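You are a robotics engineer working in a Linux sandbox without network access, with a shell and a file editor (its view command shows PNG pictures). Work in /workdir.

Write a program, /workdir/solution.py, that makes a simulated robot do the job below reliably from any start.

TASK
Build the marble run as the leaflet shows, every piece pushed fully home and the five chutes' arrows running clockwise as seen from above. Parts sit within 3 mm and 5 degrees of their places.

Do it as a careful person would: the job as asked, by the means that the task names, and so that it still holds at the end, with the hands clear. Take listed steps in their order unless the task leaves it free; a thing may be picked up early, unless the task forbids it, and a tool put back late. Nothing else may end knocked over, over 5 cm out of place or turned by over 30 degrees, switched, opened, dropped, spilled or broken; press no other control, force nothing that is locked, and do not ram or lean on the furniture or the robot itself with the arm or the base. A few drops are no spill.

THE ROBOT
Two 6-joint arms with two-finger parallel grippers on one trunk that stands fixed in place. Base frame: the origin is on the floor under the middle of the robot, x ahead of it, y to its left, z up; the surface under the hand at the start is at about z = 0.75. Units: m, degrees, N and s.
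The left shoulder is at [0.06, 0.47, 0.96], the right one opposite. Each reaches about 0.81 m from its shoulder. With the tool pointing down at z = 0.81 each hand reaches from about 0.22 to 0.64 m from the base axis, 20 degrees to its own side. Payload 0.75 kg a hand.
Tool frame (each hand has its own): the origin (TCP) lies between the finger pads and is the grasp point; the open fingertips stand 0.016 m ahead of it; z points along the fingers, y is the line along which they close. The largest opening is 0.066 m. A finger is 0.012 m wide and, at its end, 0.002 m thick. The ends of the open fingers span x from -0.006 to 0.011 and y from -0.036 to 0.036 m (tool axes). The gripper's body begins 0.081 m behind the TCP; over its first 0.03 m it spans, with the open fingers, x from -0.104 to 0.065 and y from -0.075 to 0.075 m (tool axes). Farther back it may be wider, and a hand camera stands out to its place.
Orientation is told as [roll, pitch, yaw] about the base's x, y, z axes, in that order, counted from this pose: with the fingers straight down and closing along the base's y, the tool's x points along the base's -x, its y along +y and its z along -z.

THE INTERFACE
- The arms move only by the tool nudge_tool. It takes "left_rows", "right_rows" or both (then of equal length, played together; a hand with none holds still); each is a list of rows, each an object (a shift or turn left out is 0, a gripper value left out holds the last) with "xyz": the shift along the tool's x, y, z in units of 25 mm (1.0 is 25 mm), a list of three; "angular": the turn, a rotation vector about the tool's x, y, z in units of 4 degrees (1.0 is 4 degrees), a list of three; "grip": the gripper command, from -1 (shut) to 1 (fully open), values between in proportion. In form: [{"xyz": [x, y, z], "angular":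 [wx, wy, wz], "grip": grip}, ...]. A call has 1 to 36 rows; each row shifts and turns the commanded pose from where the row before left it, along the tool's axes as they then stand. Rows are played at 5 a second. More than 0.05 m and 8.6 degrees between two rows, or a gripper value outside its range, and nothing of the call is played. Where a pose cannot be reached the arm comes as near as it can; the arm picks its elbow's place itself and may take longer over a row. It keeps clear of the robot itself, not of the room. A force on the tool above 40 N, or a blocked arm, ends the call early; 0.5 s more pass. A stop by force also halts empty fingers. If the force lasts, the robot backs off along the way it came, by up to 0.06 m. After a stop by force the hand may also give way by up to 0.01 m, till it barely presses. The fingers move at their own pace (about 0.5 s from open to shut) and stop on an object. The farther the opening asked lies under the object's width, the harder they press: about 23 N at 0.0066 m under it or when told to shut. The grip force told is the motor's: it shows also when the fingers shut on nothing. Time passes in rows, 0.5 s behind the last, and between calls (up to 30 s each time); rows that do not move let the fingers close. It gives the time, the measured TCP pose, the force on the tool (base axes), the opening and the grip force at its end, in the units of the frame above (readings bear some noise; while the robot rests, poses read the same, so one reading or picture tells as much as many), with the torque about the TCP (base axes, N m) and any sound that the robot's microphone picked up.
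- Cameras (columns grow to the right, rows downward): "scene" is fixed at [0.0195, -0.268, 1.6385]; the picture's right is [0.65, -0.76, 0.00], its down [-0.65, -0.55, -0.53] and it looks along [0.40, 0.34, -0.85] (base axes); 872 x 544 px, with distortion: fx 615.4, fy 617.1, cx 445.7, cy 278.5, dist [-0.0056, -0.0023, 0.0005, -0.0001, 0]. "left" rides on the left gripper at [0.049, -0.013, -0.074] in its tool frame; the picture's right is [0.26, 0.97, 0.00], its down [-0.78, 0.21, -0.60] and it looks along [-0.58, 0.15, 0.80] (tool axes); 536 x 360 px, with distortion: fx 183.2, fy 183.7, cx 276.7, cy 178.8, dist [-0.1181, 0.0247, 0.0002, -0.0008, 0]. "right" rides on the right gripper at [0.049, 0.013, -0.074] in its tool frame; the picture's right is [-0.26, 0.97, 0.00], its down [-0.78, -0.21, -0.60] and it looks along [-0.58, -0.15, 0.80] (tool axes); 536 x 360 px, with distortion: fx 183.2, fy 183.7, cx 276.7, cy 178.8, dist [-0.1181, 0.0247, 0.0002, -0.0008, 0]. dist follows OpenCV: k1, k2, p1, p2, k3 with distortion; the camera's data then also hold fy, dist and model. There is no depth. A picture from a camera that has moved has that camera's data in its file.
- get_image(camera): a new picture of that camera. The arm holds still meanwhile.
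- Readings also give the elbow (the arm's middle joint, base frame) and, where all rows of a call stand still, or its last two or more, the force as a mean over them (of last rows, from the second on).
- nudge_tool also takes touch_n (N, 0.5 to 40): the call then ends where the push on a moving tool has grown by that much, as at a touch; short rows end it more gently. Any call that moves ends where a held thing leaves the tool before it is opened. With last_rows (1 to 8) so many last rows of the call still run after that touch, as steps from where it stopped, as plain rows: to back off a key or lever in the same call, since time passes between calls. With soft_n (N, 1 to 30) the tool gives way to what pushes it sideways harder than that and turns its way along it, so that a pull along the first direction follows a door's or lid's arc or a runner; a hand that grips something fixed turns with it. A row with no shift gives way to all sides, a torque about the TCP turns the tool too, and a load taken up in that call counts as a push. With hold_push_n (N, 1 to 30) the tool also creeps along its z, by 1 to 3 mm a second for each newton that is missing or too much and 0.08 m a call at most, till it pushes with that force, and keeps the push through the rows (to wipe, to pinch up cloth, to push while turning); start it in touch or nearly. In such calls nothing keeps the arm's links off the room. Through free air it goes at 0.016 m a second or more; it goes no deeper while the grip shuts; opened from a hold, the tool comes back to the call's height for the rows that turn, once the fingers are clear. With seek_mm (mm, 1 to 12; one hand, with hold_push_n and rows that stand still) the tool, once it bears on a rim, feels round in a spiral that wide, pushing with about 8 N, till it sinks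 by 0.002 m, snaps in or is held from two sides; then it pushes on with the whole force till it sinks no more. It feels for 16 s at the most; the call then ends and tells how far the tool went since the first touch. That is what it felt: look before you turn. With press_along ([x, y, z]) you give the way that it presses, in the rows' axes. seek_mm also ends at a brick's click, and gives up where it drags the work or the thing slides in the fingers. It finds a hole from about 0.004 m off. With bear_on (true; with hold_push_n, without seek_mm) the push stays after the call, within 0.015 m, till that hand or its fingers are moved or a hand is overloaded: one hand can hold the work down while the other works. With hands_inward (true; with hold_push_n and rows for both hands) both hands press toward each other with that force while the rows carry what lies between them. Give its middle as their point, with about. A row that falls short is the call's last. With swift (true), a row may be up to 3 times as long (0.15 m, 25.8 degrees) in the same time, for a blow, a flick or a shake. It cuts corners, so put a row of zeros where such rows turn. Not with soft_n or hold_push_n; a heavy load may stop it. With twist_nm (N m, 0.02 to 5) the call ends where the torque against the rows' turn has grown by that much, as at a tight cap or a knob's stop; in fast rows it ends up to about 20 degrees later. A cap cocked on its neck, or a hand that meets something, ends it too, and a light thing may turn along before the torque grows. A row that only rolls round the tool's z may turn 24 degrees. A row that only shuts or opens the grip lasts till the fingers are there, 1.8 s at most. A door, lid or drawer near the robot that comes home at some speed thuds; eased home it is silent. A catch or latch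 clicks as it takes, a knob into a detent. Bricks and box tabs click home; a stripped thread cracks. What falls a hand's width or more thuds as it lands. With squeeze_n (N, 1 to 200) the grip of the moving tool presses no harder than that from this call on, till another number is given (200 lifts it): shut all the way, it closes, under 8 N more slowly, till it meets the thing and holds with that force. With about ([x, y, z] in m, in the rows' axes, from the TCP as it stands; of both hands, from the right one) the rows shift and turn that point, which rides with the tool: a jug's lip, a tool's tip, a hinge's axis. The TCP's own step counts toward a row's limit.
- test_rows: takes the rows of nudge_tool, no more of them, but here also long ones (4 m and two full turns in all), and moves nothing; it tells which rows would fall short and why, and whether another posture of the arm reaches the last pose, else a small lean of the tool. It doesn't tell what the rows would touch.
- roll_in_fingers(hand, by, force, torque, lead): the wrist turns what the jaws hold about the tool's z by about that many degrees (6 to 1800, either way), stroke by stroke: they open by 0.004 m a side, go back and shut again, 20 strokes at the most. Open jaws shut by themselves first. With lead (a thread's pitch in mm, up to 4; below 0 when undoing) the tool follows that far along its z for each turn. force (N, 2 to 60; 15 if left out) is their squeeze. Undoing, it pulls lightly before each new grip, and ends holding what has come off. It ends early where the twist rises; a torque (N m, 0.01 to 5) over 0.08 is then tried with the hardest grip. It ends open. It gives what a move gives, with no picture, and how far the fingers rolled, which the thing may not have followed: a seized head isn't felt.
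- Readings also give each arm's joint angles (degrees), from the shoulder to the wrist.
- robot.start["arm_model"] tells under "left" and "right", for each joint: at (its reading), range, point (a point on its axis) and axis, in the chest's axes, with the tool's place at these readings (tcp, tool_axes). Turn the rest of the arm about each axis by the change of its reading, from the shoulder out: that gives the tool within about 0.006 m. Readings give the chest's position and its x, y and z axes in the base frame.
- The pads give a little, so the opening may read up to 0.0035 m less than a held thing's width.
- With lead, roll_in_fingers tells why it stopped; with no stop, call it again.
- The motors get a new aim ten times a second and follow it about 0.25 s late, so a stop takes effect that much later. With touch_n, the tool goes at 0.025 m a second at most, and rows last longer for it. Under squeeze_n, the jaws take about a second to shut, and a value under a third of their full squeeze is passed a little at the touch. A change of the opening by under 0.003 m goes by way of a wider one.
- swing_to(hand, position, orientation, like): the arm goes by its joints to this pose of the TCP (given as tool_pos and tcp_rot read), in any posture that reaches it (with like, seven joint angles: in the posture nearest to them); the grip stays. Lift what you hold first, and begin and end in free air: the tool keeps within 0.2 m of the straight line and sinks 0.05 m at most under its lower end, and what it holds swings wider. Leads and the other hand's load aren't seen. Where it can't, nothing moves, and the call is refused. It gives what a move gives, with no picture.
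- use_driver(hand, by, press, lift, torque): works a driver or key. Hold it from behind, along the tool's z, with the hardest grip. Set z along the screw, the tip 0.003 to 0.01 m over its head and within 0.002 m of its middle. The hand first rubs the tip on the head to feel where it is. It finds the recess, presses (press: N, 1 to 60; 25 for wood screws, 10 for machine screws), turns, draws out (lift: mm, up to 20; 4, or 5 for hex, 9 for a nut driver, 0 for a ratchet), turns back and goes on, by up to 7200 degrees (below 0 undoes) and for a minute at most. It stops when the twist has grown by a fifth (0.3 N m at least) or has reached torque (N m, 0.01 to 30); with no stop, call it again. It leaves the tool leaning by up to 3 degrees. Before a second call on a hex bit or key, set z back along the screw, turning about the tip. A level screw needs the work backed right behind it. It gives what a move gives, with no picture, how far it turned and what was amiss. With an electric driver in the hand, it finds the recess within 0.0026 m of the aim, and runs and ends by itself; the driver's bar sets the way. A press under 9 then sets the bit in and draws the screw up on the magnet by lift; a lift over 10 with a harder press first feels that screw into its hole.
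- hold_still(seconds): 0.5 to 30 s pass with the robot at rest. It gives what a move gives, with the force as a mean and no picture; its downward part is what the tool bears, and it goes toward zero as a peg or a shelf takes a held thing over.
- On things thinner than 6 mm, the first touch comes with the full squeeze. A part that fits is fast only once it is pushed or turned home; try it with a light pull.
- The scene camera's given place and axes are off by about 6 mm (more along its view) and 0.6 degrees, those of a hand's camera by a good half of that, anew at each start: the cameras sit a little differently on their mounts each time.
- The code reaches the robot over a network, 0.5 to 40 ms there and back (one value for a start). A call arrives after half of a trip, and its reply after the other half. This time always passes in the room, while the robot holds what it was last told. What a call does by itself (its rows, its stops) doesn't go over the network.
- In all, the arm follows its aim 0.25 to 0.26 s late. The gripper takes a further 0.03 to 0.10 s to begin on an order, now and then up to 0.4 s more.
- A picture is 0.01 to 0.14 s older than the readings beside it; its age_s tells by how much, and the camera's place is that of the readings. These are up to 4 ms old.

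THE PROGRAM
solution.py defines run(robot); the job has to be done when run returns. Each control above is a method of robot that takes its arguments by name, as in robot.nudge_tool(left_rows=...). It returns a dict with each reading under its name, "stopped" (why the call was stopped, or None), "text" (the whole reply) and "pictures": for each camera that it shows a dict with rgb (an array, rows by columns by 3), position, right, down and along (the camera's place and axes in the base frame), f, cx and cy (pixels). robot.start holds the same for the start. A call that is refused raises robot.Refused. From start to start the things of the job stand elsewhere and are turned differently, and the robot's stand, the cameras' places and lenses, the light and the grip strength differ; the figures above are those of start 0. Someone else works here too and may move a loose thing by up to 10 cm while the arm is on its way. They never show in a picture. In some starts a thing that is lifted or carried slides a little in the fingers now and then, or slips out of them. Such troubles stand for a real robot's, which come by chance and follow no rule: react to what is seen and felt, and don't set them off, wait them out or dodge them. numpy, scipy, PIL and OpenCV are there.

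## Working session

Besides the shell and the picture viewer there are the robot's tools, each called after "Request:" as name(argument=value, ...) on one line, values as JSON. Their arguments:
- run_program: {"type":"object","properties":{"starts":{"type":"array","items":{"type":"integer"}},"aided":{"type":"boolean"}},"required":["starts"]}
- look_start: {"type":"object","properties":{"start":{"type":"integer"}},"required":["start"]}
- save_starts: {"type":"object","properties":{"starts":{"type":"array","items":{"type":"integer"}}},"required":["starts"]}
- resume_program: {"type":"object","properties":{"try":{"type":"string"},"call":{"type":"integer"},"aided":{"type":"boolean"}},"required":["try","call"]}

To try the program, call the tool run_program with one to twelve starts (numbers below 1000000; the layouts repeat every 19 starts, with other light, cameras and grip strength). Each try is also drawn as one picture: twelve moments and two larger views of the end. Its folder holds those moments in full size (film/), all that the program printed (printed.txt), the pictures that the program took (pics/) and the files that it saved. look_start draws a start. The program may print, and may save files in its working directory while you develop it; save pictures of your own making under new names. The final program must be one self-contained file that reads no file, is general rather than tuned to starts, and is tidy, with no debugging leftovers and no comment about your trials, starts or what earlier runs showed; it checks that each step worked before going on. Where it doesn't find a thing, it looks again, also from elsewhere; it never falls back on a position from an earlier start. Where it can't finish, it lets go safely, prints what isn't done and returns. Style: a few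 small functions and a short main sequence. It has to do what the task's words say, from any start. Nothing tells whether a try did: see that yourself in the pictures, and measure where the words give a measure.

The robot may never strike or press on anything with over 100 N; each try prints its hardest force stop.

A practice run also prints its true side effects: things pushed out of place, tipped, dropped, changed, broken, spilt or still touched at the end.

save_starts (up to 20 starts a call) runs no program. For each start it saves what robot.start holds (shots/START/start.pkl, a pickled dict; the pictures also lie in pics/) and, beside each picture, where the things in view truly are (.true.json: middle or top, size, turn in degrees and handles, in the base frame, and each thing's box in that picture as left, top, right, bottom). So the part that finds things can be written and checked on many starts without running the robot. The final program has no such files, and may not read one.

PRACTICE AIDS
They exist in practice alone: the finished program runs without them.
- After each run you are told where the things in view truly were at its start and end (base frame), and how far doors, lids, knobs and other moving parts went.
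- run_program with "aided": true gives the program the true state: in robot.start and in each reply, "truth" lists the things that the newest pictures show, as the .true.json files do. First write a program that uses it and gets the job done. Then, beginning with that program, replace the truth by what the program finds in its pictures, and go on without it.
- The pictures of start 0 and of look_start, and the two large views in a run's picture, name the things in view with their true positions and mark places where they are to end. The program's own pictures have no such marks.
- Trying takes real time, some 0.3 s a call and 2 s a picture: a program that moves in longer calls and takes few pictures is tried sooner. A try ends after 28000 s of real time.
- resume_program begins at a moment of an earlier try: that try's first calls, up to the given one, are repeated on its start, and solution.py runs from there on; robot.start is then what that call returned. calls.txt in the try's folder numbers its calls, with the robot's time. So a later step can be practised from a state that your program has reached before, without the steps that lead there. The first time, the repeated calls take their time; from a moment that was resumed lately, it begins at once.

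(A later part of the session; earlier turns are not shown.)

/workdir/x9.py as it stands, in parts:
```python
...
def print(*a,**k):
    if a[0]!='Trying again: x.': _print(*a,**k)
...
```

Request:
run_program(starts=[411,412,413,414,415,416,417,418,419,420,421,422])

```text
start 411: the program ran to its end; ended at 798 s after 472 calls; force stops 0; side effects: none; picture: runs/031_start411/film.png
truly, at the start (base frame, m): finish dish middle [0.313, 0.292, 0.772], turned -89.0 degrees; blue chute middle [0.621, 0.349, 0.775], turned 121.0 degrees; red chute middle [0.406, -0.196, 0.778], turned 32.0 degrees; yellow chute middle [0.45, 0.335, 0.778], turned 88.0 degrees; purple chute middle [0.515, 0.34, 0.778], turned -92.0 degrees; orange chute middle [0.38, 0.335, 0.778], turned -87.0 degrees; column tube middle [0.536, -0.035, 0.778], turned 67.0 degrees; column tube middle [0.58, -0.113, 0.778], turned -90.0 degrees; column tube middle [0.594, -0.213, 0.778], turned -153.0 degrees; column tube middle [0.532, 0.195, 0.778], turned -59.0 degrees; column tube middle [0.514, -0.113, 0.778], turned -90.0 degrees; column tube middle [0.524, -0.182, 0.778], turned 12.0 degrees; column tube middle [0.272, 0.021, 0.766], turned -90.0 degrees; column tube middle [0.375, -0.067, 0.778], turned -161.0 degrees; column tube middle [0.649, 0.245, 0.772], turned -82.0 degrees; column tube middle [0.34, 0.185, 0.778], turned -97.0 degrees
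truly, at the end (base frame, m): finish dish middle [0.496, 0.103, 0.786], turned -44.0 degrees; blue chute middle [0.467, 0.082, 0.822], turned 91.0 degrees; red chute middle [0.517, 0.032, 0.857], turned -179.0 degrees; yellow chute middle [0.567, 0.083, 0.893], turned -89.0 degrees; purple chute middle [0.516, 0.133, 0.929], turned 1.0 degrees; orange chute middle [0.467, 0.083, 0.965], turned 91.0 degrees; column tube middle [0.467, 0.032, 0.893], turned 93.0 degrees; column tube middle [0.466, 0.131, 0.893], turned -81.0 degrees; column tube middle [0.466, 0.131, 0.857], turned -94.0 degrees; column tube middle [0.567, 0.133, 0.786], turned -31.0 degrees; column tube middle [0.568, 0.033, 0.822], turned -31.0 degrees; column tube middle [0.566, 0.133, 0.857], turned -106.0 degrees; column tube middle [0.467, 0.032, 0.929], turned 46.0 degrees; column tube middle [0.468, 0.032, 0.786], turned 167.0 degrees; column tube middle [0.566, 0.133, 0.822], turned -80.0 degrees; column tube middle [0.568, 0.033, 0.786], turned -153.0 degrees
Trying again: the tube piece has shifted in the fingers.
The marble run is built.

start 412: the program ran to its end; ended at 775 s after 439 calls; force stops 0; side effects: none; picture: runs/031_start412/film.png
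truly, at the start (base frame, m): finish dish middle [0.341, -0.036, 0.778], turned 118.0 degrees; blue chute middle [0.58, 0.235, 0.778], turned -88.0 degrees; red chute middle [0.375, -0.205, 0.778], turned 93.0 degrees; yellow chute middle [0.45, 0.235, 0.778], turned 88.0 degrees; purple chute middle [0.515, 0.24, 0.778], turned -92.0 degrees; orange chute middle [0.38, 0.235, 0.778], turned -87.0 degrees; column tube middle [0.527, -0.286, 0.778], turned 94.0 degrees; column tube middle [0.574, -0.15, 0.778], turned 99.0 degrees; column tube middle [0.58, -0.276, 0.778], turned -90.0 degrees; column tube middle [0.482, -0.158, 0.778], turned 1.0 degrees; column tube middle [0.481, -0.224, 0.778], turned 96.0 degrees; column tube middle [0.437, -0.273, 0.778], turned 97.0 degrees; column tube middle [0.302, -0.146, 0.772], turned -179.0 degrees; column tube middle [0.363, -0.304, 0.778], turned 71.0 degrees; column tube middle [0.663, 0.102, 0.772], turned 140.0 degrees; column tube middle [0.299, 0.237, 0.772], turned 121.0 degrees
truly, at the end (base frame, m): finish dish middle [0.498, 0.002, 0.786], turned -45.0 degrees; blue chute middle [0.469, -0.019, 0.822], turned 90.0 degrees; red chute middle [0.519, -0.069, 0.857], turned 179.0 degrees; yellow chute middle [0.568, -0.02, 0.893], turned -90.0 degrees; purple chute middle [0.518, 0.03, 0.929], turned 0.0 degrees; orange chute middle [0.468, -0.019, 0.965], turned 89.0 degrees; column tube middle [0.569, 0.03, 0.857], turned 170.0 degrees; column tube middle [0.469, -0.069, 0.893], turned 23.0 degrees; column tube middle [0.469, 0.031, 0.857], turned -10.0 degrees; column tube middle [0.468, 0.03, 0.893], turned -44.0 degrees; column tube middle [0.469, -0.069, 0.786], turned -54.0 degrees; column tube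 middle [0.569, -0.069, 0.822], turned 38.0 degrees; column tube middle [0.569, 0.03, 0.822], turned -120.0 degrees; column tube middle [0.569, -0.069, 0.786], turned -24.0 degrees; column tube middle [0.468, -0.069, 0.929], turned 138.0 degrees; column tube middle [0.569, 0.03, 0.786], turned 172.0 degrees
The marble run is built.

start 413: the program ran to its end; ended at 920 s after 514 calls; force stops 0; side effects: none; picture: runs/031_start413/film.png
truly, at the start (base frame, m): finish dish middle [0.296, 0.059, 0.778], turned 145.0 degrees; blue chute middle [0.593, 0.257, 0.769], turned -110.0 degrees; red chute middle [0.325, -0.155, 0.778], turned 93.0 degrees; yellow chute middle [0.374, 0.28, 0.778], turned -120.0 degrees; purple chute middle [0.465, 0.29, 0.778], turned -92.0 degrees; orange chute middle [0.234, 0.374, 0.766], turned 85.0 degrees; column tube middle [0.53, -0.1, 0.778], turned -90.0 degrees; column tube middle [0.53, -0.163, 0.778], turned -90.0 degrees; column tube middle [0.516, -0.259, 0.778], turned -123.0 degrees; column tube middle [0.26, -0.201, 0.772], turned -108.0 degrees; column tube middle [0.394, -0.12, 0.778], turned -12.0 degrees; column tube middle [0.411, -0.258, 0.778], turned 116.0 degrees; column tube middle [0.244, -0.112, 0.772], turned 10.0 degrees; column tube middle [0.355, -0.257, 0.778], turned -153.0 degrees; column tube middle [0.525, 0.165, 0.778], turned -90.0 degrees; column tube middle [0.458, 0.182, 0.778], turned -178.0 degrees
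truly, at the end (base frame, m): finish dish middle [0.448, 0.052, 0.786], turned -45.0 degrees; blue chute middle [0.418, 0.031, 0.822], turned 90.0 degrees; red chute middle [0.468, -0.019, 0.857], turned -180.0 degrees; yellow chute middle [0.518, 0.031, 0.893], turned -90.0 degrees; purple chute middle [0.467, 0.08, 0.929], turned 0.0 degrees; orange chute middle [0.417, 0.03, 0.965], turned 90.0 degrees; column tube middle [0.417, -0.02, 0.929], turned -167.0 degrees; column tube middle [0.418, -0.019, 0.893], turned -172.0 degrees; column tube middle [0.417, 0.08, 0.893], turned -168.0 degrees; column tube middle [0.418, 0.08, 0.857], turned 129.0 degrees; column tube middle [0.518, -0.019, 0.822], turned -106.0 degrees; column tube middle [0.518, 0.081, 0.822], turned 40.0 degrees; column tube middle [0.519, -0.019, 0.786], turned 88.0 degrees; column tube middle [0.418, -0.019, 0.786], turned -33.0 degrees; column tube middle [0.519, 0.081, 0.786], turned -86.0 degrees; marble funnel middle [0.417, -0.019, 1.001], turned 11.0 degrees
The marble run is built.

start 414: the program ran to its end; ended at 887 s after 501 calls; force stops 0; side effects: none; picture: runs/031_start414/film.png
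truly, at the start (base frame, m): finish dish middle [0.387, -0.071, 0.778], turned -87.0 degrees; blue chute middle [0.58, 0.185, 0.778], turned -88.0 degrees; red chute middle [0.358, -0.36, 0.778], turned -85.0 degrees; yellow chute middle [0.45, 0.185, 0.778], turned 88.0 degrees; purple chute middle [0.515, 0.19, 0.778], turned -92.0 degrees; orange chute middle [0.35, 0.254, 0.775], turned -63.0 degrees; column tube middle [0.58, -0.2, 0.778], turned -90.0 degrees; column tube middle [0.58, -0.263, 0.778], turned -90.0 degrees; column tube middle [0.58, -0.326, 0.778], turned -90.0 degrees; column tube middle [0.514, -0.2, 0.778], turned -90.0 degrees; column tube middle [0.514, -0.263, 0.778], turned -90.0 degrees; column tube middle [0.295, -0.229, 0.772], turned -142.0 degrees; column tube middle [0.31, -0.014, 0.772], turned 62.0 degrees; column tube middle [0.51, -0.326, 0.778], turned -20.0 degrees; column tube middle [0.604, 0.067, 0.778], turned 163.0 degrees; column tube middle [0.454, -0.197, 0.778], turned 33.0 degrees
truly, at the end (base frame, m): finish dish middle [0.495, -0.048, 0.786], turned -45.0 degrees; blue chute middle [0.466, -0.069, 0.822], turned 90.0 degrees; red chute middle [0.516, -0.12, 0.857], turned 179.0 degrees; yellow chute middle [0.566, -0.071, 0.893], turned -90.0 degrees; purple chute middle [0.515, -0.02, 0.929], turned 0.0 degrees; orange chute middle [0.465, -0.07, 0.965], turned 90.0 degrees; column tube middle [0.466, -0.119, 0.893], turned -176.0 degrees; column tube middle [0.466, -0.02, 0.893], turned -56.0 degrees; column tube middle [0.566, -0.02, 0.786], turned -122.0 degrees; column tube middle [0.566, -0.02, 0.857], turned -134.0 degrees; column tube middle [0.566, -0.119, 0.786], turned -159.0 degrees; column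 tube middle [0.466, -0.119, 0.786], turned 112.0 degrees; column tube middle [0.466, -0.02, 0.857], turned 88.0 degrees; column tube middle [0.566, -0.02, 0.822], turned -34.0 degrees; column tube middle [0.466, -0.119, 0.929], turned -177.0 degrees; column tube middle [0.565, -0.12, 0.822], turned -68.0 degrees
Trying again: stopped in row 15 (left hand): the held thing left the tool; the commanded pose is now the measured one.
Trying again: the yellow piece isn't where it was.
The marble run is built.

start 415: the program ran to its end; ended at 711 s after 413 calls; force stops 0; side effects: none; picture: runs/031_start415/film.png
truly, at the start (base frame, m): finish dish middle [0.383, 0.032, 0.778], turned 101.0 degrees; blue chute middle [0.58, 0.285, 0.778], turned -88.0 degrees; red chute middle [0.321, -0.202, 0.775], turned -71.0 degrees; yellow chute middle [0.45, 0.285, 0.778], turned 88.0 degrees; purple chute middle [0.515, 0.29, 0.778], turned -92.0 degrees; orange chute middle [0.388, 0.3, 0.778], turned 100.0 degrees; column tube middle [0.549, -0.101, 0.778], turned 103.0 degrees; column tube middle [0.58, -0.163, 0.778], turned -90.0 degrees; column tube middle [0.58, -0.226, 0.778], turned -90.0 degrees; column tube middle [0.317, 0.144, 0.772], turned -43.0 degrees; column tube middle [0.503, -0.15, 0.778], turned -1.0 degrees; column tube middle [0.514, -0.226, 0.778], turned -90.0 degrees; column tube middle [0.416, -0.234, 0.778], turned -101.0 degrees; column tube middle [0.448, -0.163, 0.778], turned -90.0 degrees; column tube middle [0.654, 0.142, 0.772], turned 66.0 degrees; column tube middle [0.299, -0.002, 0.772], turned 177.0 degrees
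truly, at the end (base frame, m): finish dish middle [0.499, 0.052, 0.786], turned -46.0 degrees; blue chute middle [0.469, 0.031, 0.822], turned 89.0 degrees; red chute middle [0.518, -0.02, 0.857], turned 179.0 degrees; yellow chute middle [0.569, 0.03, 0.893], turned -90.0 degrees; purple chute middle [0.519, 0.08, 0.929], turned -1.0 degrees; orange chute middle [0.468, 0.032, 0.965], turned 89.0 degrees; column tube middle [0.468, -0.018, 0.929], turned 48.0 degrees; column tube middle [0.468, -0.018, 0.893], turned -102.0 degrees; column tube middle [0.469, 0.081, 0.893], turned -116.0 degrees; column tube middle [0.57, 0.08, 0.822], turned 15.0 degrees; column tube middle [0.47, 0.081, 0.857], turned -51.0 degrees; column tube middle [0.569, -0.021, 0.822], turned -130.0 degrees; column tube middle [0.569, -0.021, 0.786], turned -155.0 degrees; column tube middle [0.469, -0.019, 0.786], turned -172.0 degrees; column tube middle [0.569, 0.08, 0.857], turned 115.0 degrees; column tube middle [0.57, 0.08, 0.786], turned -122.0 degrees
The marble run is built.

start 416: the program ran to its end; ended at 776 s after 444 calls; force stops 0; side effects: none; picture: runs/031_start416/film.png
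truly, at the start (base frame, m): finish dish middle [0.361, -0.014, 0.778], turned 61.0 degrees; blue chute middle [0.58, 0.235, 0.778], turned -88.0 degrees; red chute middle [0.375, -0.205, 0.778], turned 93.0 degrees; yellow chute middle [0.45, 0.235, 0.778], turned 88.0 degrees; purple chute middle [0.515, 0.24, 0.778], turned -92.0 degrees; orange chute middle [0.346, 0.272, 0.775], turned -6.0 degrees; column tube middle [0.58, -0.15, 0.778], turned -90.0 degrees; column tube middle [0.58, -0.213, 0.778], turned -90.0 degrees; column tube middle [0.58, -0.276, 0.778], turned -90.0 degrees; column tube middle [0.313, -0.173, 0.772], turned -136.0 degrees; column tube middle [0.299, -0.243, 0.772], turned 109.0 degrees; column tube middle [0.529, -0.221, 0.778], turned 132.0 degrees; column tube middle [0.448, -0.15, 0.778], turned -90.0 degrees; column tube middle [0.506, -0.297, 0.778], turned 147.0 degrees; column tube middle [0.661, 0.218, 0.772], turned 62.0 degrees; column tube middle [0.459, 0.124, 0.778], turned 144.0 degrees
truly, at the end (base frame, m): finish dish middle [0.498, 0.001, 0.786], turned -44.0 degrees; blue chute middle [0.469, -0.021, 0.822], turned 91.0 degrees; red chute middle [0.519, -0.07, 0.857], turned -179.0 degrees; yellow chute middle [0.568, -0.019, 0.893], turned -89.0 degrees; purple chute middle [0.518, 0.03, 0.929], turned 1.0 degrees; orange chute middle [0.468, -0.021, 0.965], turned 90.0 degrees; column tube middle [0.468, -0.071, 0.929], turned -133.0 degrees; column tube middle [0.569, -0.07, 0.822], turned -135.0 degrees; column tube middle [0.47, -0.071, 0.786], turned -154.0 degrees; column tube middle [0.468, 0.029, 0.857], turned 152.0 degrees; column tube middle [0.468, 0.029, 0.893], turned -15.0 degrees; column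 tube middle [0.569, -0.07, 0.786], turned 108.0 degrees; column tube middle [0.469, -0.071, 0.893], turned -145.0 degrees; column tube middle [0.568, 0.03, 0.857], turned 40.0 degrees; column tube middle [0.569, 0.03, 0.786], turned -149.0 degrees; marble funnel middle [0.468, -0.071, 1.001], turned 18.0 degrees
The marble run is built.

start 417: the program ran to its end; ended at 778 s after 449 calls; force stops 0; side effects: none; picture: runs/031_start417/film.png
truly, at the start (base frame, m): finish dish middle [0.353, -0.036, 0.776], turned 18.0 degrees; blue chute middle [0.58, 0.176, 0.778], turned 93.0 degrees; red chute middle [0.345, -0.271, 0.775], turned 154.0 degrees; yellow chute middle [0.45, 0.235, 0.778], turned 88.0 degrees; purple chute middle [0.516, 0.27, 0.778], turned -91.0 degrees; orange chute middle [0.328, 0.264, 0.775], turned -76.0 degrees; column tube middle [0.58, -0.15, 0.778], turned -90.0 degrees; column tube middle [0.58, -0.213, 0.778], turned -90.0 degrees; column tube middle [0.58, -0.276, 0.778], turned -90.0 degrees; column tube middle [0.377, -0.113, 0.778], turned -98.0 degrees; column tube middle [0.508, -0.184, 0.778], turned 1.0 degrees; column tube middle [0.514, -0.276, 0.778], turned -90.0 degrees; column tube middle [0.304, 0.098, 0.772], turned -103.0 degrees; column tube middle [0.271, -0.134, 0.765], turned 94.0 degrees; column tube middle [0.66, 0.274, 0.772], turned -114.0 degrees; column tube middle [0.52, 0.096, 0.778], turned 54.0 degrees
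truly, at the end (base frame, m): finish dish middle [0.497, 0.002, 0.786], turned -45.0 degrees; blue chute middle [0.467, -0.019, 0.822], turned 90.0 degrees; red chute middle [0.517, -0.069, 0.857], turned -180.0 degrees; yellow chute middle [0.567, -0.019, 0.893], turned -89.0 degrees; purple chute middle [0.516, 0.032, 0.929], turned 0.0 degrees; orange chute middle [0.466, -0.018, 0.965], turned 90.0 degrees; column tube middle [0.467, -0.069, 0.893], turned -139.0 degrees; column tube middle [0.568, -0.069, 0.822], turned -28.0 degrees; column tube middle [0.468, -0.069, 0.786], turned -177.0 degrees; column tube middle [0.467, 0.031, 0.857], turned -60.0 degrees; column tube middle [0.466, 0.031, 0.893], turned 32.0 degrees; column tube middle [0.568, -0.069, 0.786], turned -139.0 degrees; column tube middle [0.568, 0.031, 0.786], turned 163.0 degrees; column tube middle [0.466, -0.069, 0.929], turned -164.0 degrees; column tube middle [0.567, 0.032, 0.822], turned -115.0 degrees; column tube middle [0.567, 0.032, 0.857], turned 79.0 degrees
Trying again: the tube piece isn't where it was.
The marble run is built.

start 418: the program ran to its end; ended at 821 s after 476 calls; force stops 0; side effects: none; picture: runs/031_start418/film.png
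truly, at the start (base frame, m): finish dish middle [0.387, 0.129, 0.778], turned -87.0 degrees; blue chute middle [0.522, 0.275, 0.778], turned -175.0 degrees; red chute middle [0.375, -0.055, 0.778], turned 93.0 degrees; yellow chute middle [0.45, 0.385, 0.778], turned 88.0 degrees; purple chute middle [0.515, 0.39, 0.778], turned -92.0 degrees; orange chute middle [0.347, 0.281, 0.778], turned 85.0 degrees; column tube middle [0.585, -0.114, 0.778], turned -174.0 degrees; column tube middle [0.58, -0.063, 0.778], turned -90.0 degrees; column tube middle [0.576, -0.164, 0.778], turned 97.0 degrees; column tube middle [0.479, -0.152, 0.778], turned 91.0 degrees; column tube middle [0.336, -0.16, 0.778], turned -39.0 degrees; column tube middle [0.287, 0.061, 0.765], turned -95.0 degrees; column tube middle [0.302, -0.092, 0.772], turned 35.0 degrees; column tube middle [0.529, -0.073, 0.778], turned 1.0 degrees; column tube middle [0.642, 0.305, 0.772], turned -71.0 degrees; column tube middle [0.375, 0.434, 0.778], turned -73.0 degrees
truly, at the end (base frame, m): finish dish middle [0.497, 0.152, 0.786], turned -45.0 degrees; blue chute middle [0.468, 0.131, 0.822], turned 90.0 degrees; red chute middle [0.518, 0.081, 0.857], turned 180.0 degrees; yellow chute middle [0.568, 0.13, 0.893], turned -90.0 degrees; purple chute middle [0.518, 0.181, 0.929], turned -1.0 degrees; orange chute middle [0.468, 0.132, 0.965], turned 90.0 degrees; column tube middle [0.468, 0.181, 0.893], turned -125.0 degrees; column tube middle [0.468, 0.081, 0.893], turned -89.0 degrees; column tube middle [0.567, 0.181, 0.857], turned 115.0 degrees; column tube middle [0.468, 0.181, 0.857], turned -82.0 degrees; column tube middle [0.568, 0.18, 0.822], turned 29.0 degrees; column tube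 middle [0.468, 0.082, 0.929], turned 74.0 degrees; column tube middle [0.568, 0.081, 0.786], turned 35.0 degrees; column tube middle [0.568, 0.081, 0.822], turned 57.0 degrees; column tube middle [0.468, 0.081, 0.786], turned -60.0 degrees; column tube middle [0.568, 0.18, 0.786], turned 19.0 degrees
Trying again: stopped in row 11 (left hand): the held thing left the tool; the commanded pose is now the measured one.
The marble run is built.

start 419: the program ran to its end; ended at 892 s after 496 calls; force stops 0; side effects: none; picture: runs/031_start419/film.png
truly, at the start (base frame, m): finish dish middle [0.412, -0.071, 0.778], turned 4.0 degrees; blue chute middle [0.63, 0.235, 0.778], turned -88.0 degrees; red chute middle [0.425, -0.205, 0.778], turned 93.0 degrees; yellow chute middle [0.425, 0.189, 0.778], turned -175.0 degrees; purple chute middle [0.532, 0.327, 0.775], turned -140.0 degrees; orange chute middle [0.415, 0.321, 0.775], turned 108.0 degrees; column tube middle [0.63, -0.15, 0.778], turned -90.0 degrees; column tube middle [0.63, -0.213, 0.778], turned -90.0 degrees; column tube middle [0.587, -0.298, 0.778], turned -62.0 degrees; column tube middle [0.56, -0.162, 0.778], turned 22.0 degrees; column tube middle [0.397, 0.02, 0.778], turned 72.0 degrees; column tube middle [0.516, -0.215, 0.778], turned 2.0 degrees; column tube middle [0.457, 0.018, 0.778], turned 94.0 degrees; column tube middle [0.328, -0.175, 0.765], turned -102.0 degrees; column tube middle [0.59, 0.091, 0.778], turned -114.0 degrees; column tube middle [0.323, 0.066, 0.765], turned 101.0 degrees
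truly, at the end (base frame, m): finish dish middle [0.548, 0.0, 0.786], turned -44.0 degrees; blue chute middle [0.519, -0.021, 0.822], turned 91.0 degrees; red chute middle [0.569, -0.07, 0.857], turned -178.0 degrees; yellow chute middle [0.618, -0.019, 0.893], turned -89.0 degrees; purple chute middle [0.567, 0.029, 0.929], turned 2.0 degrees; orange chute middle [0.518, -0.022, 0.965], turned 92.0 degrees; column tube middle [0.517, 0.028, 0.893], turned -79.0 degrees; column tube middle [0.517, 0.028, 0.857], turned -32.0 degrees; column tube middle [0.619, -0.07, 0.786], turned -96.0 degrees; column tube middle [0.619, -0.069, 0.822], turned -11.0 degrees; column tube middle [0.618, 0.031, 0.786], turned 47.0 degrees; column tube middle [0.519, -0.071, 0.786], turned -76.0 degrees; column tube middle [0.618, 0.031, 0.822], turned 55.0 degrees; column tube middle [0.519, -0.072, 0.893], turned -104.0 degrees; column tube middle [0.617, 0.031, 0.857], turned -100.0 degrees; column tube middle [0.519, -0.072, 0.929], turned -74.0 degrees
Trying again: the dish piece has shifted in the fingers.
The marble run is built.

start 420: the program ran to its end; ended at 794 s after 456 calls; force stops 0; side effects: none; picture: runs/031_start420/film.png
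truly, at the start (base frame, m): finish dish middle [0.316, -0.013, 0.774], turned 89.0 degrees; blue chute middle [0.58, 0.235, 0.778], turned -88.0 degrees; red chute middle [0.355, -0.291, 0.778], turned 96.0 degrees; yellow chute middle [0.463, 0.294, 0.775], turned -97.0 degrees; purple chute middle [0.52, 0.151, 0.778], turned 90.0 degrees; orange chute middle [0.354, 0.263, 0.778], turned -110.0 degrees; column tube middle [0.58, -0.15, 0.778], turned -90.0 degrees; column tube middle [0.58, -0.213, 0.778], turned -90.0 degrees; column tube middle [0.559, -0.273, 0.778], turned 3.0 degrees; column tube middle [0.448, -0.297, 0.778], turned 177.0 degrees; column tube middle [0.461, -0.223, 0.778], turned -42.0 degrees; column tube middle [0.317, -0.109, 0.772], turned 130.0 degrees; column tube middle [0.311, -0.181, 0.772], turned 155.0 degrees; column tube middle [0.396, -0.045, 0.778], turned -47.0 degrees; column tube middle [0.663, 0.09, 0.765], turned -79.0 degrees; column tube middle [0.445, 0.125, 0.778], turned -126.0 degrees
truly, at the end (base frame, m): finish dish middle [0.496, 0.001, 0.786], turned -45.0 degrees; blue chute middle [0.467, -0.02, 0.822], turned 89.0 degrees; red chute middle [0.517, -0.07, 0.857], turned 180.0 degrees; yellow chute middle [0.567, -0.02, 0.893], turned -90.0 degrees; purple chute middle [0.516, 0.03, 0.929], turned 0.0 degrees; orange chute middle [0.466, -0.019, 0.965], turned 90.0 degrees; column tube middle [0.467, -0.07, 0.893], turned -115.0 degrees; column tube middle [0.467, -0.07, 0.786], turned -104.0 degrees; column tube middle [0.567, -0.071, 0.786], turned -18.0 degrees; column tube middle [0.566, 0.029, 0.857], turned 147.0 degrees; column tube middle [0.467, 0.03, 0.893], turned -94.0 degrees; column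 tube middle [0.566, 0.03, 0.822], turned 167.0 degrees; column tube middle [0.567, -0.071, 0.822], turned -147.0 degrees; column tube middle [0.567, 0.03, 0.786], turned -5.0 degrees; column tube middle [0.467, -0.07, 0.929], turned -133.0 degrees; column tube middle [0.467, 0.029, 0.857], turned -79.0 degrees
The marble run is built.

start 421: the program ran to its end; ended at 711 s after 434 calls; force stops 0; side effects: none; picture: runs/031_start421/film.png
truly, at the start (base frame, m): finish dish middle [0.359, -0.054, 0.778], turned -47.0 degrees; blue chute middle [0.607, 0.233, 0.775], turned -171.0 degrees; red chute middle [0.321, -0.274, 0.775], turned 110.0 degrees; yellow chute middle [0.433, 0.248, 0.778], turned -94.0 degrees; purple chute middle [0.502, 0.23, 0.778], turned 83.0 degrees; orange chute middle [0.38, 0.235, 0.778], turned -87.0 degrees; column tube middle [0.58, -0.15, 0.778], turned -90.0 degrees; column tube middle [0.58, -0.213, 0.778], turned -90.0 degrees; column tube middle [0.573, -0.317, 0.778], turned -139.0 degrees; column tube middle [0.395, -0.233, 0.778], turned 43.0 degrees; column tube middle [0.529, -0.222, 0.778], turned -67.0 degrees; column tube middle [0.514, -0.276, 0.778], turned -90.0 degrees; column tube middle [0.53, -0.166, 0.778], turned -168.0 degrees; column tube middle [0.396, -0.175, 0.778], turned -161.0 degrees; column tube middle [0.66, 0.17, 0.772], turned 94.0 degrees; column tube middle [0.472, 0.1, 0.778], turned 115.0 degrees
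truly, at the end (base frame, m): finish dish middle [0.497, 0.001, 0.786], turned -45.0 degrees; blue chute middle [0.468, -0.02, 0.822], turned 91.0 degrees; red chute middle [0.519, -0.069, 0.857], turned -179.0 degrees; yellow chute middle [0.568, -0.019, 0.893], turned -89.0 degrees; purple chute middle [0.518, 0.03, 0.929], turned 1.0 degrees; orange chute middle [0.469, -0.02, 0.965], turned 91.0 degrees; column tube middle [0.469, -0.07, 0.929], turned -137.0 degrees; column tube middle [0.467, 0.03, 0.893], turned -1.0 degrees; column tube middle [0.569, -0.069, 0.822], turned -35.0 degrees; column tube middle [0.568, 0.031, 0.822], turned 164.0 degrees; column tube middle [0.468, 0.03, 0.857], turned -98.0 degrees; column tube middle [0.568, -0.069, 0.786], turned -142.0 degrees; column tube middle [0.469, -0.07, 0.893], turned 80.0 degrees; column tube middle [0.469, -0.07, 0.786], turned 102.0 degrees; column tube middle [0.568, 0.031, 0.857], turned 77.0 degrees; column tube middle [0.569, 0.031, 0.786], turned 168.0 degrees
Trying again: the tube piece isn't where it was.
The marble run is built.

start 422: the program ran to its end; ended at 847 s after 461 calls; force stops 0; side effects: none; picture: runs/031_start422/film.png
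truly, at the start (base frame, m): finish dish middle [0.3, -0.047, 0.776], turned 20.0 degrees; blue chute middle [0.53, 0.185, 0.778], turned -88.0 degrees; red chute middle [0.318, -0.359, 0.777], turned 178.0 degrees; yellow chute middle [0.4, 0.185, 0.778], turned 88.0 degrees; purple chute middle [0.465, 0.19, 0.778], turned -92.0 degrees; orange chute middle [0.33, 0.185, 0.778], turned -87.0 degrees; column tube middle [0.53, -0.2, 0.778], turned -90.0 degrees; column tube middle [0.53, -0.263, 0.778], turned -90.0 degrees; column tube middle [0.496, -0.369, 0.778], turned 43.0 degrees; column tube middle [0.369, -0.205, 0.778], turned -96.0 degrees; column tube middle [0.464, -0.263, 0.778], turned -90.0 degrees; column tube middle [0.255, -0.249, 0.772], turned 177.0 degrees; column tube middle [0.421, -0.317, 0.778], turned 119.0 degrees; column tube middle [0.398, -0.263, 0.778], turned -90.0 degrees; column tube middle [0.618, 0.054, 0.766], turned -94.0 degrees; column tube middle [0.331, -0.131, 0.778], turned -62.0 degrees
truly, at the end (base frame, m): finish dish middle [0.448, -0.049, 0.786], turned -46.0 degrees; blue chute middle [0.42, -0.07, 0.822], turned 89.0 degrees; red chute middle [0.469, -0.121, 0.857], turned 179.0 degrees; yellow chute middle [0.519, -0.073, 0.893], turned -91.0 degrees; purple chute middle [0.469, -0.022, 0.929], turned -1.0 degrees; orange chute middle [0.419, -0.071, 0.965], turned 89.0 degrees; column tube middle [0.519, -0.121, 0.822], turned -170.0 degrees; column tube middle [0.518, -0.121, 0.786], turned -176.0 degrees; column tube middle [0.519, -0.021, 0.786], turned 1.0 degrees; column tube middle [0.52, -0.022, 0.857], turned 176.0 degrees; column tube middle [0.419, -0.12, 0.786], turned 155.0 degrees; column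 tube middle [0.42, -0.021, 0.857], turned 56.0 degrees; column tube middle [0.52, -0.022, 0.822], turned 41.0 degrees; column tube middle [0.419, -0.021, 0.893], turned -1.0 degrees; column tube middle [0.418, -0.121, 0.929], turned -31.0 degrees; column tube middle [0.418, -0.12, 0.893], turned -62.0 degrees
Trying again: the orange piece isn't where it was.
The marble run is built.
```

```bash
cd /workdir && cat ends.py && python ends.py '031*' && python -c "
from PIL import Image
print(Image.open('v/a.png').size)"
```

```text
import cv2,glob,sys,numpy as np
from dv import sheet
ims=[]
for r in sorted(glob.glob('runs/'+sys.argv[1])):
    im=cv2.imread(sorted(glob.glob(r+'/film/*'))[-1]);a=cv2.resize(im[100:270,260:400],None,fx=1.9,fy=1.9,interpolation=cv2.INTER_CUBIC)
    p=sorted(glob.glob(r+'/pics/*.png'),key=lambda f:int(f.split('/')[-1].split('_')[0]))[-1]
    b=cv2.imread(p)[20:20+a.shape[0],130:410]
    c=np.hstack([a,b]);c=(255*(c/255.)**.75).astype(np.uint8);cv2.putText(c,r.split('start')[1],(3,18),0,.6,(0,255,255),2);ims.append(c)
sheet(ims,3)
(1638, 1292)
```

View /workdir/v/a.png

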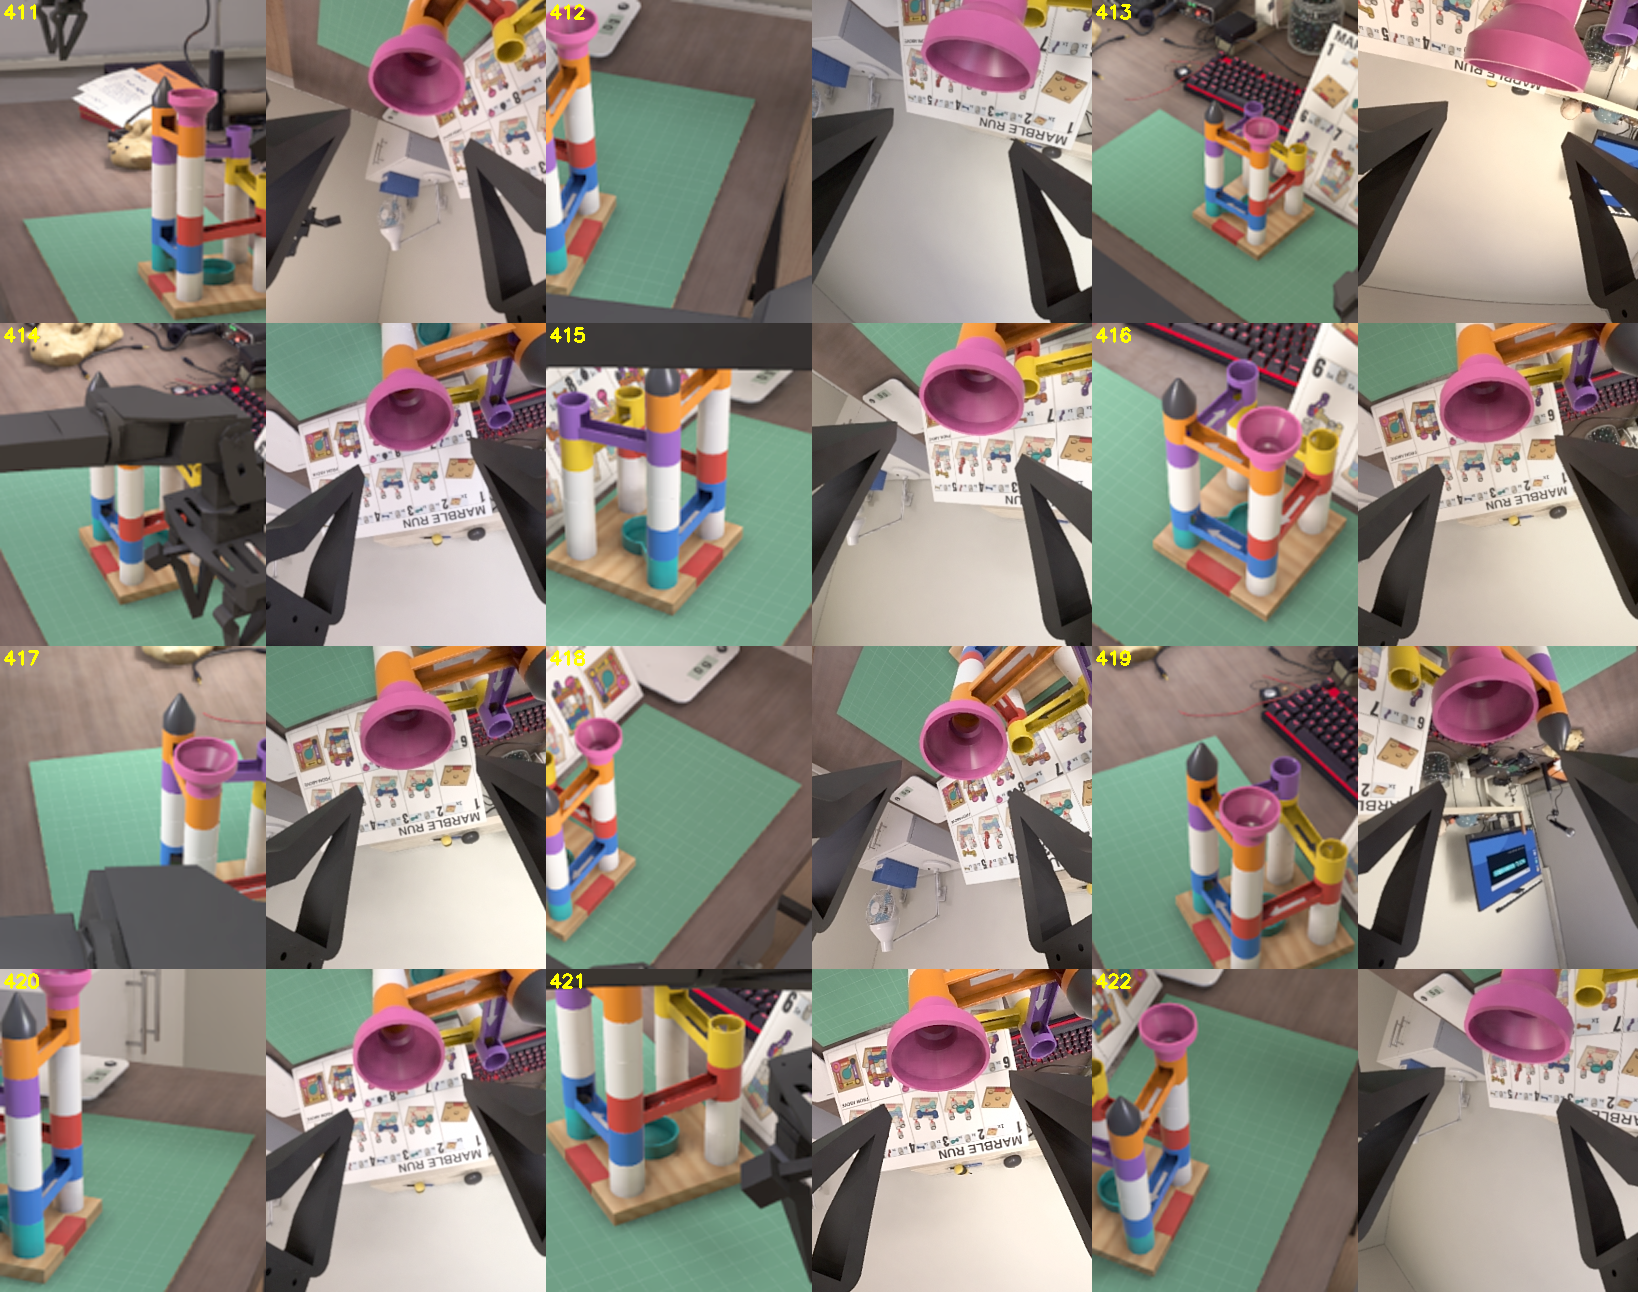

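```bash
cd /workdir && python -c "
from PIL import Image
print(Image.open('runs/031_start412/film.png').size)"; ls runs/031_start412/film; for s in 412 414 418 421; do ls runs/031_start$s/pics/*.png | sort -t/ -k4 -n | tail -14 | xargs -n1 basename | tr '\n' ' '; echo; done; cat pp.py; for s in 411 412 413 414 415 416 417 418 419 420 421 422; do echo == $s; cat runs/031_start$s/printed.txt; done
```

```text
(1280, 1000)
00_0s.png
01_33s.png
02_57s.png
03_102s.png
04_140s.png
05_183s.png
06_238s.png
07_304s.png
08_382s.png
09_502s.png
10_626s.png
11_775s.png
408_left.png 417_left.png 420_left.png 427_left.png 429_left.png 438_left.png 443_right.png 448_right.png 450_right.png 459_right.png 464_left.png 470_left.png 472_left.png 483_left.png 
475_left.png 485_left.png 488_left.png 495_left.png 497_left.png 507_left.png 511_right.png 517_right.png 519_right.png 529_right.png 531_right.png 536_right.png 538_right.png 547_right.png 
459_left.png 461_left.png 464_left.png 469_left.png 471_left.png 483_left.png 485_left.png 491_left.png 493_left.png 502_left.png 506_left.png 512_left.png 514_left.png 523_left.png 
405_right.png 417_right.png 420_left.png 427_left.png 429_left.png 439_left.png 442_right.png 449_right.png 451_right.png 460_right.png 462_right.png 467_right.png 469_right.png 479_right.png 
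import cv2,glob,sys,numpy as np
from dv import sheet
ims=[]
for a in sys.argv[1:]:
    if '_' in a: r=a;continue
    c=cv2.imread(glob.glob(f'runs/{r}/pics/{int(a):03d}_*.png')[0])[0:250,110:430];c=(255*(c/255.)**.75).astype(np.uint8);cv2.putText(c,r[-3:]+' '+a,(3,18),0,.6,(0,255,255),2);ims.append(c)
sheet(ims,5)
== 411
Trying again: the tube piece has shifted in the fingers.
The marble run is built.
== 412
The marble run is built.
== 413
The marble run is built.
== 414
Trying again: stopped in row 15 (left hand): the held thing left the tool; the commanded pose is now the measured one.
Trying again: the yellow piece isn't where it was.
The marble run is built.
== 415
The marble run is built.
== 416
The marble run is built.
== 417
Trying again: the tube piece isn't where it was.
The marble run is built.
== 418
Trying again: stopped in row 11 (left hand): the held thing left the tool; the commanded pose is now the measured one.
The marble run is built.
== 419
Trying again: the dish piece has shifted in the fingers.
The marble run is built.
== 420
The marble run is built.
== 421
Trying again: the tube piece isn't where it was.
The marble run is built.
== 422
Trying again: the orange piece isn't where it was.
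The marble run is built.
```

View /workdir/runs/031_start414/film.png

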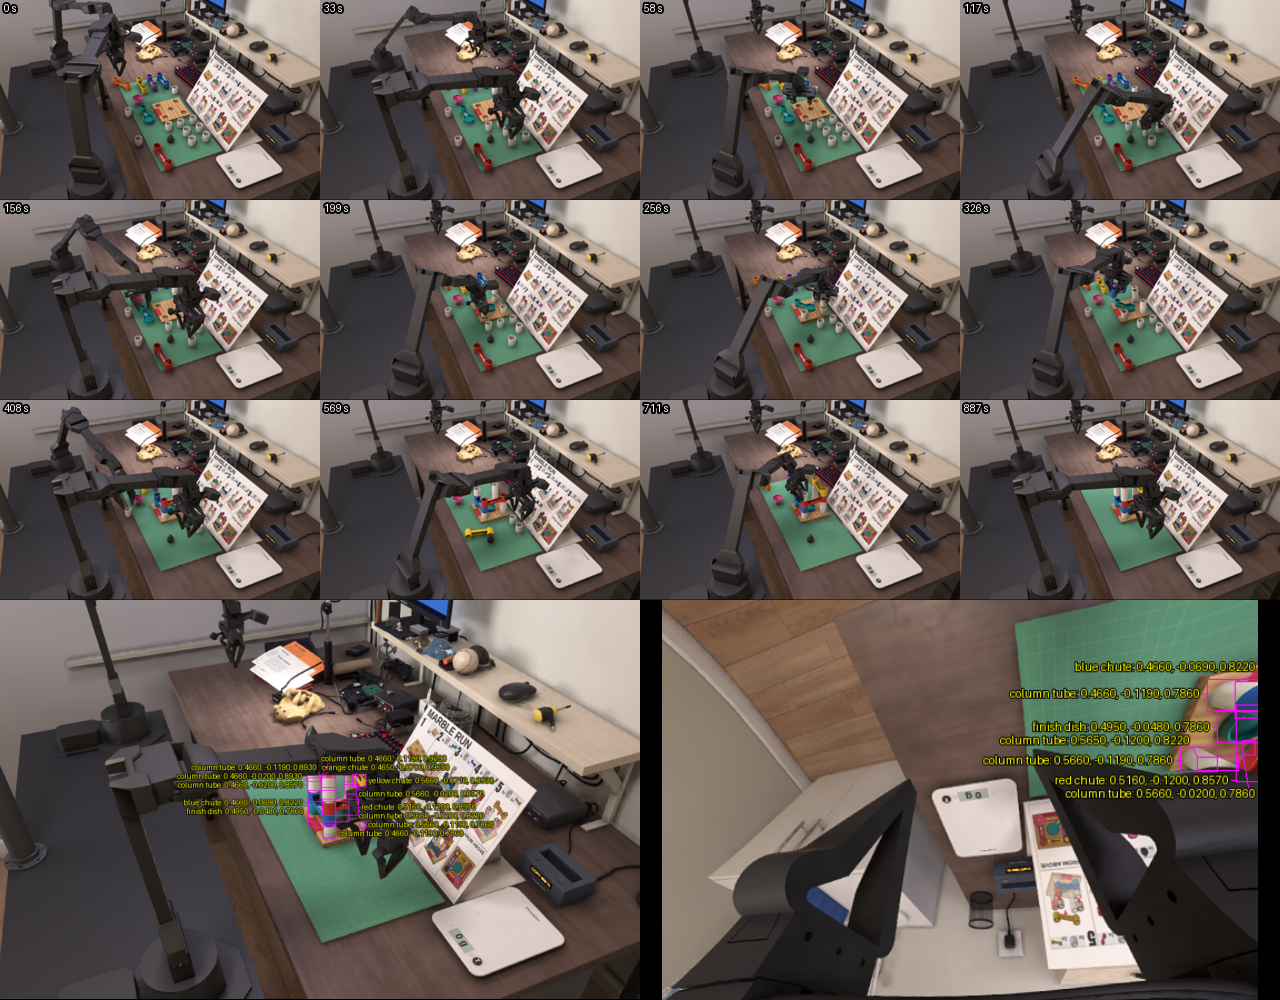

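```bash
cd /workdir && python pp.py 031_start412 459 483 031_start414 529 547 031_start418 502 523 031_start421 460 479 && cp v/a.png v/b.png && python - <<'E'
import cv2,glob,numpy as np
ims=[]
for s in (412,418,421):
    im=cv2.imread(sorted(glob.glob(f'runs/031_start{s}/film/*'))[-1]); ims.append(im)
cv2.imwrite('v/c.png',np.hstack(ims))
E
```

```text
(no output)
```

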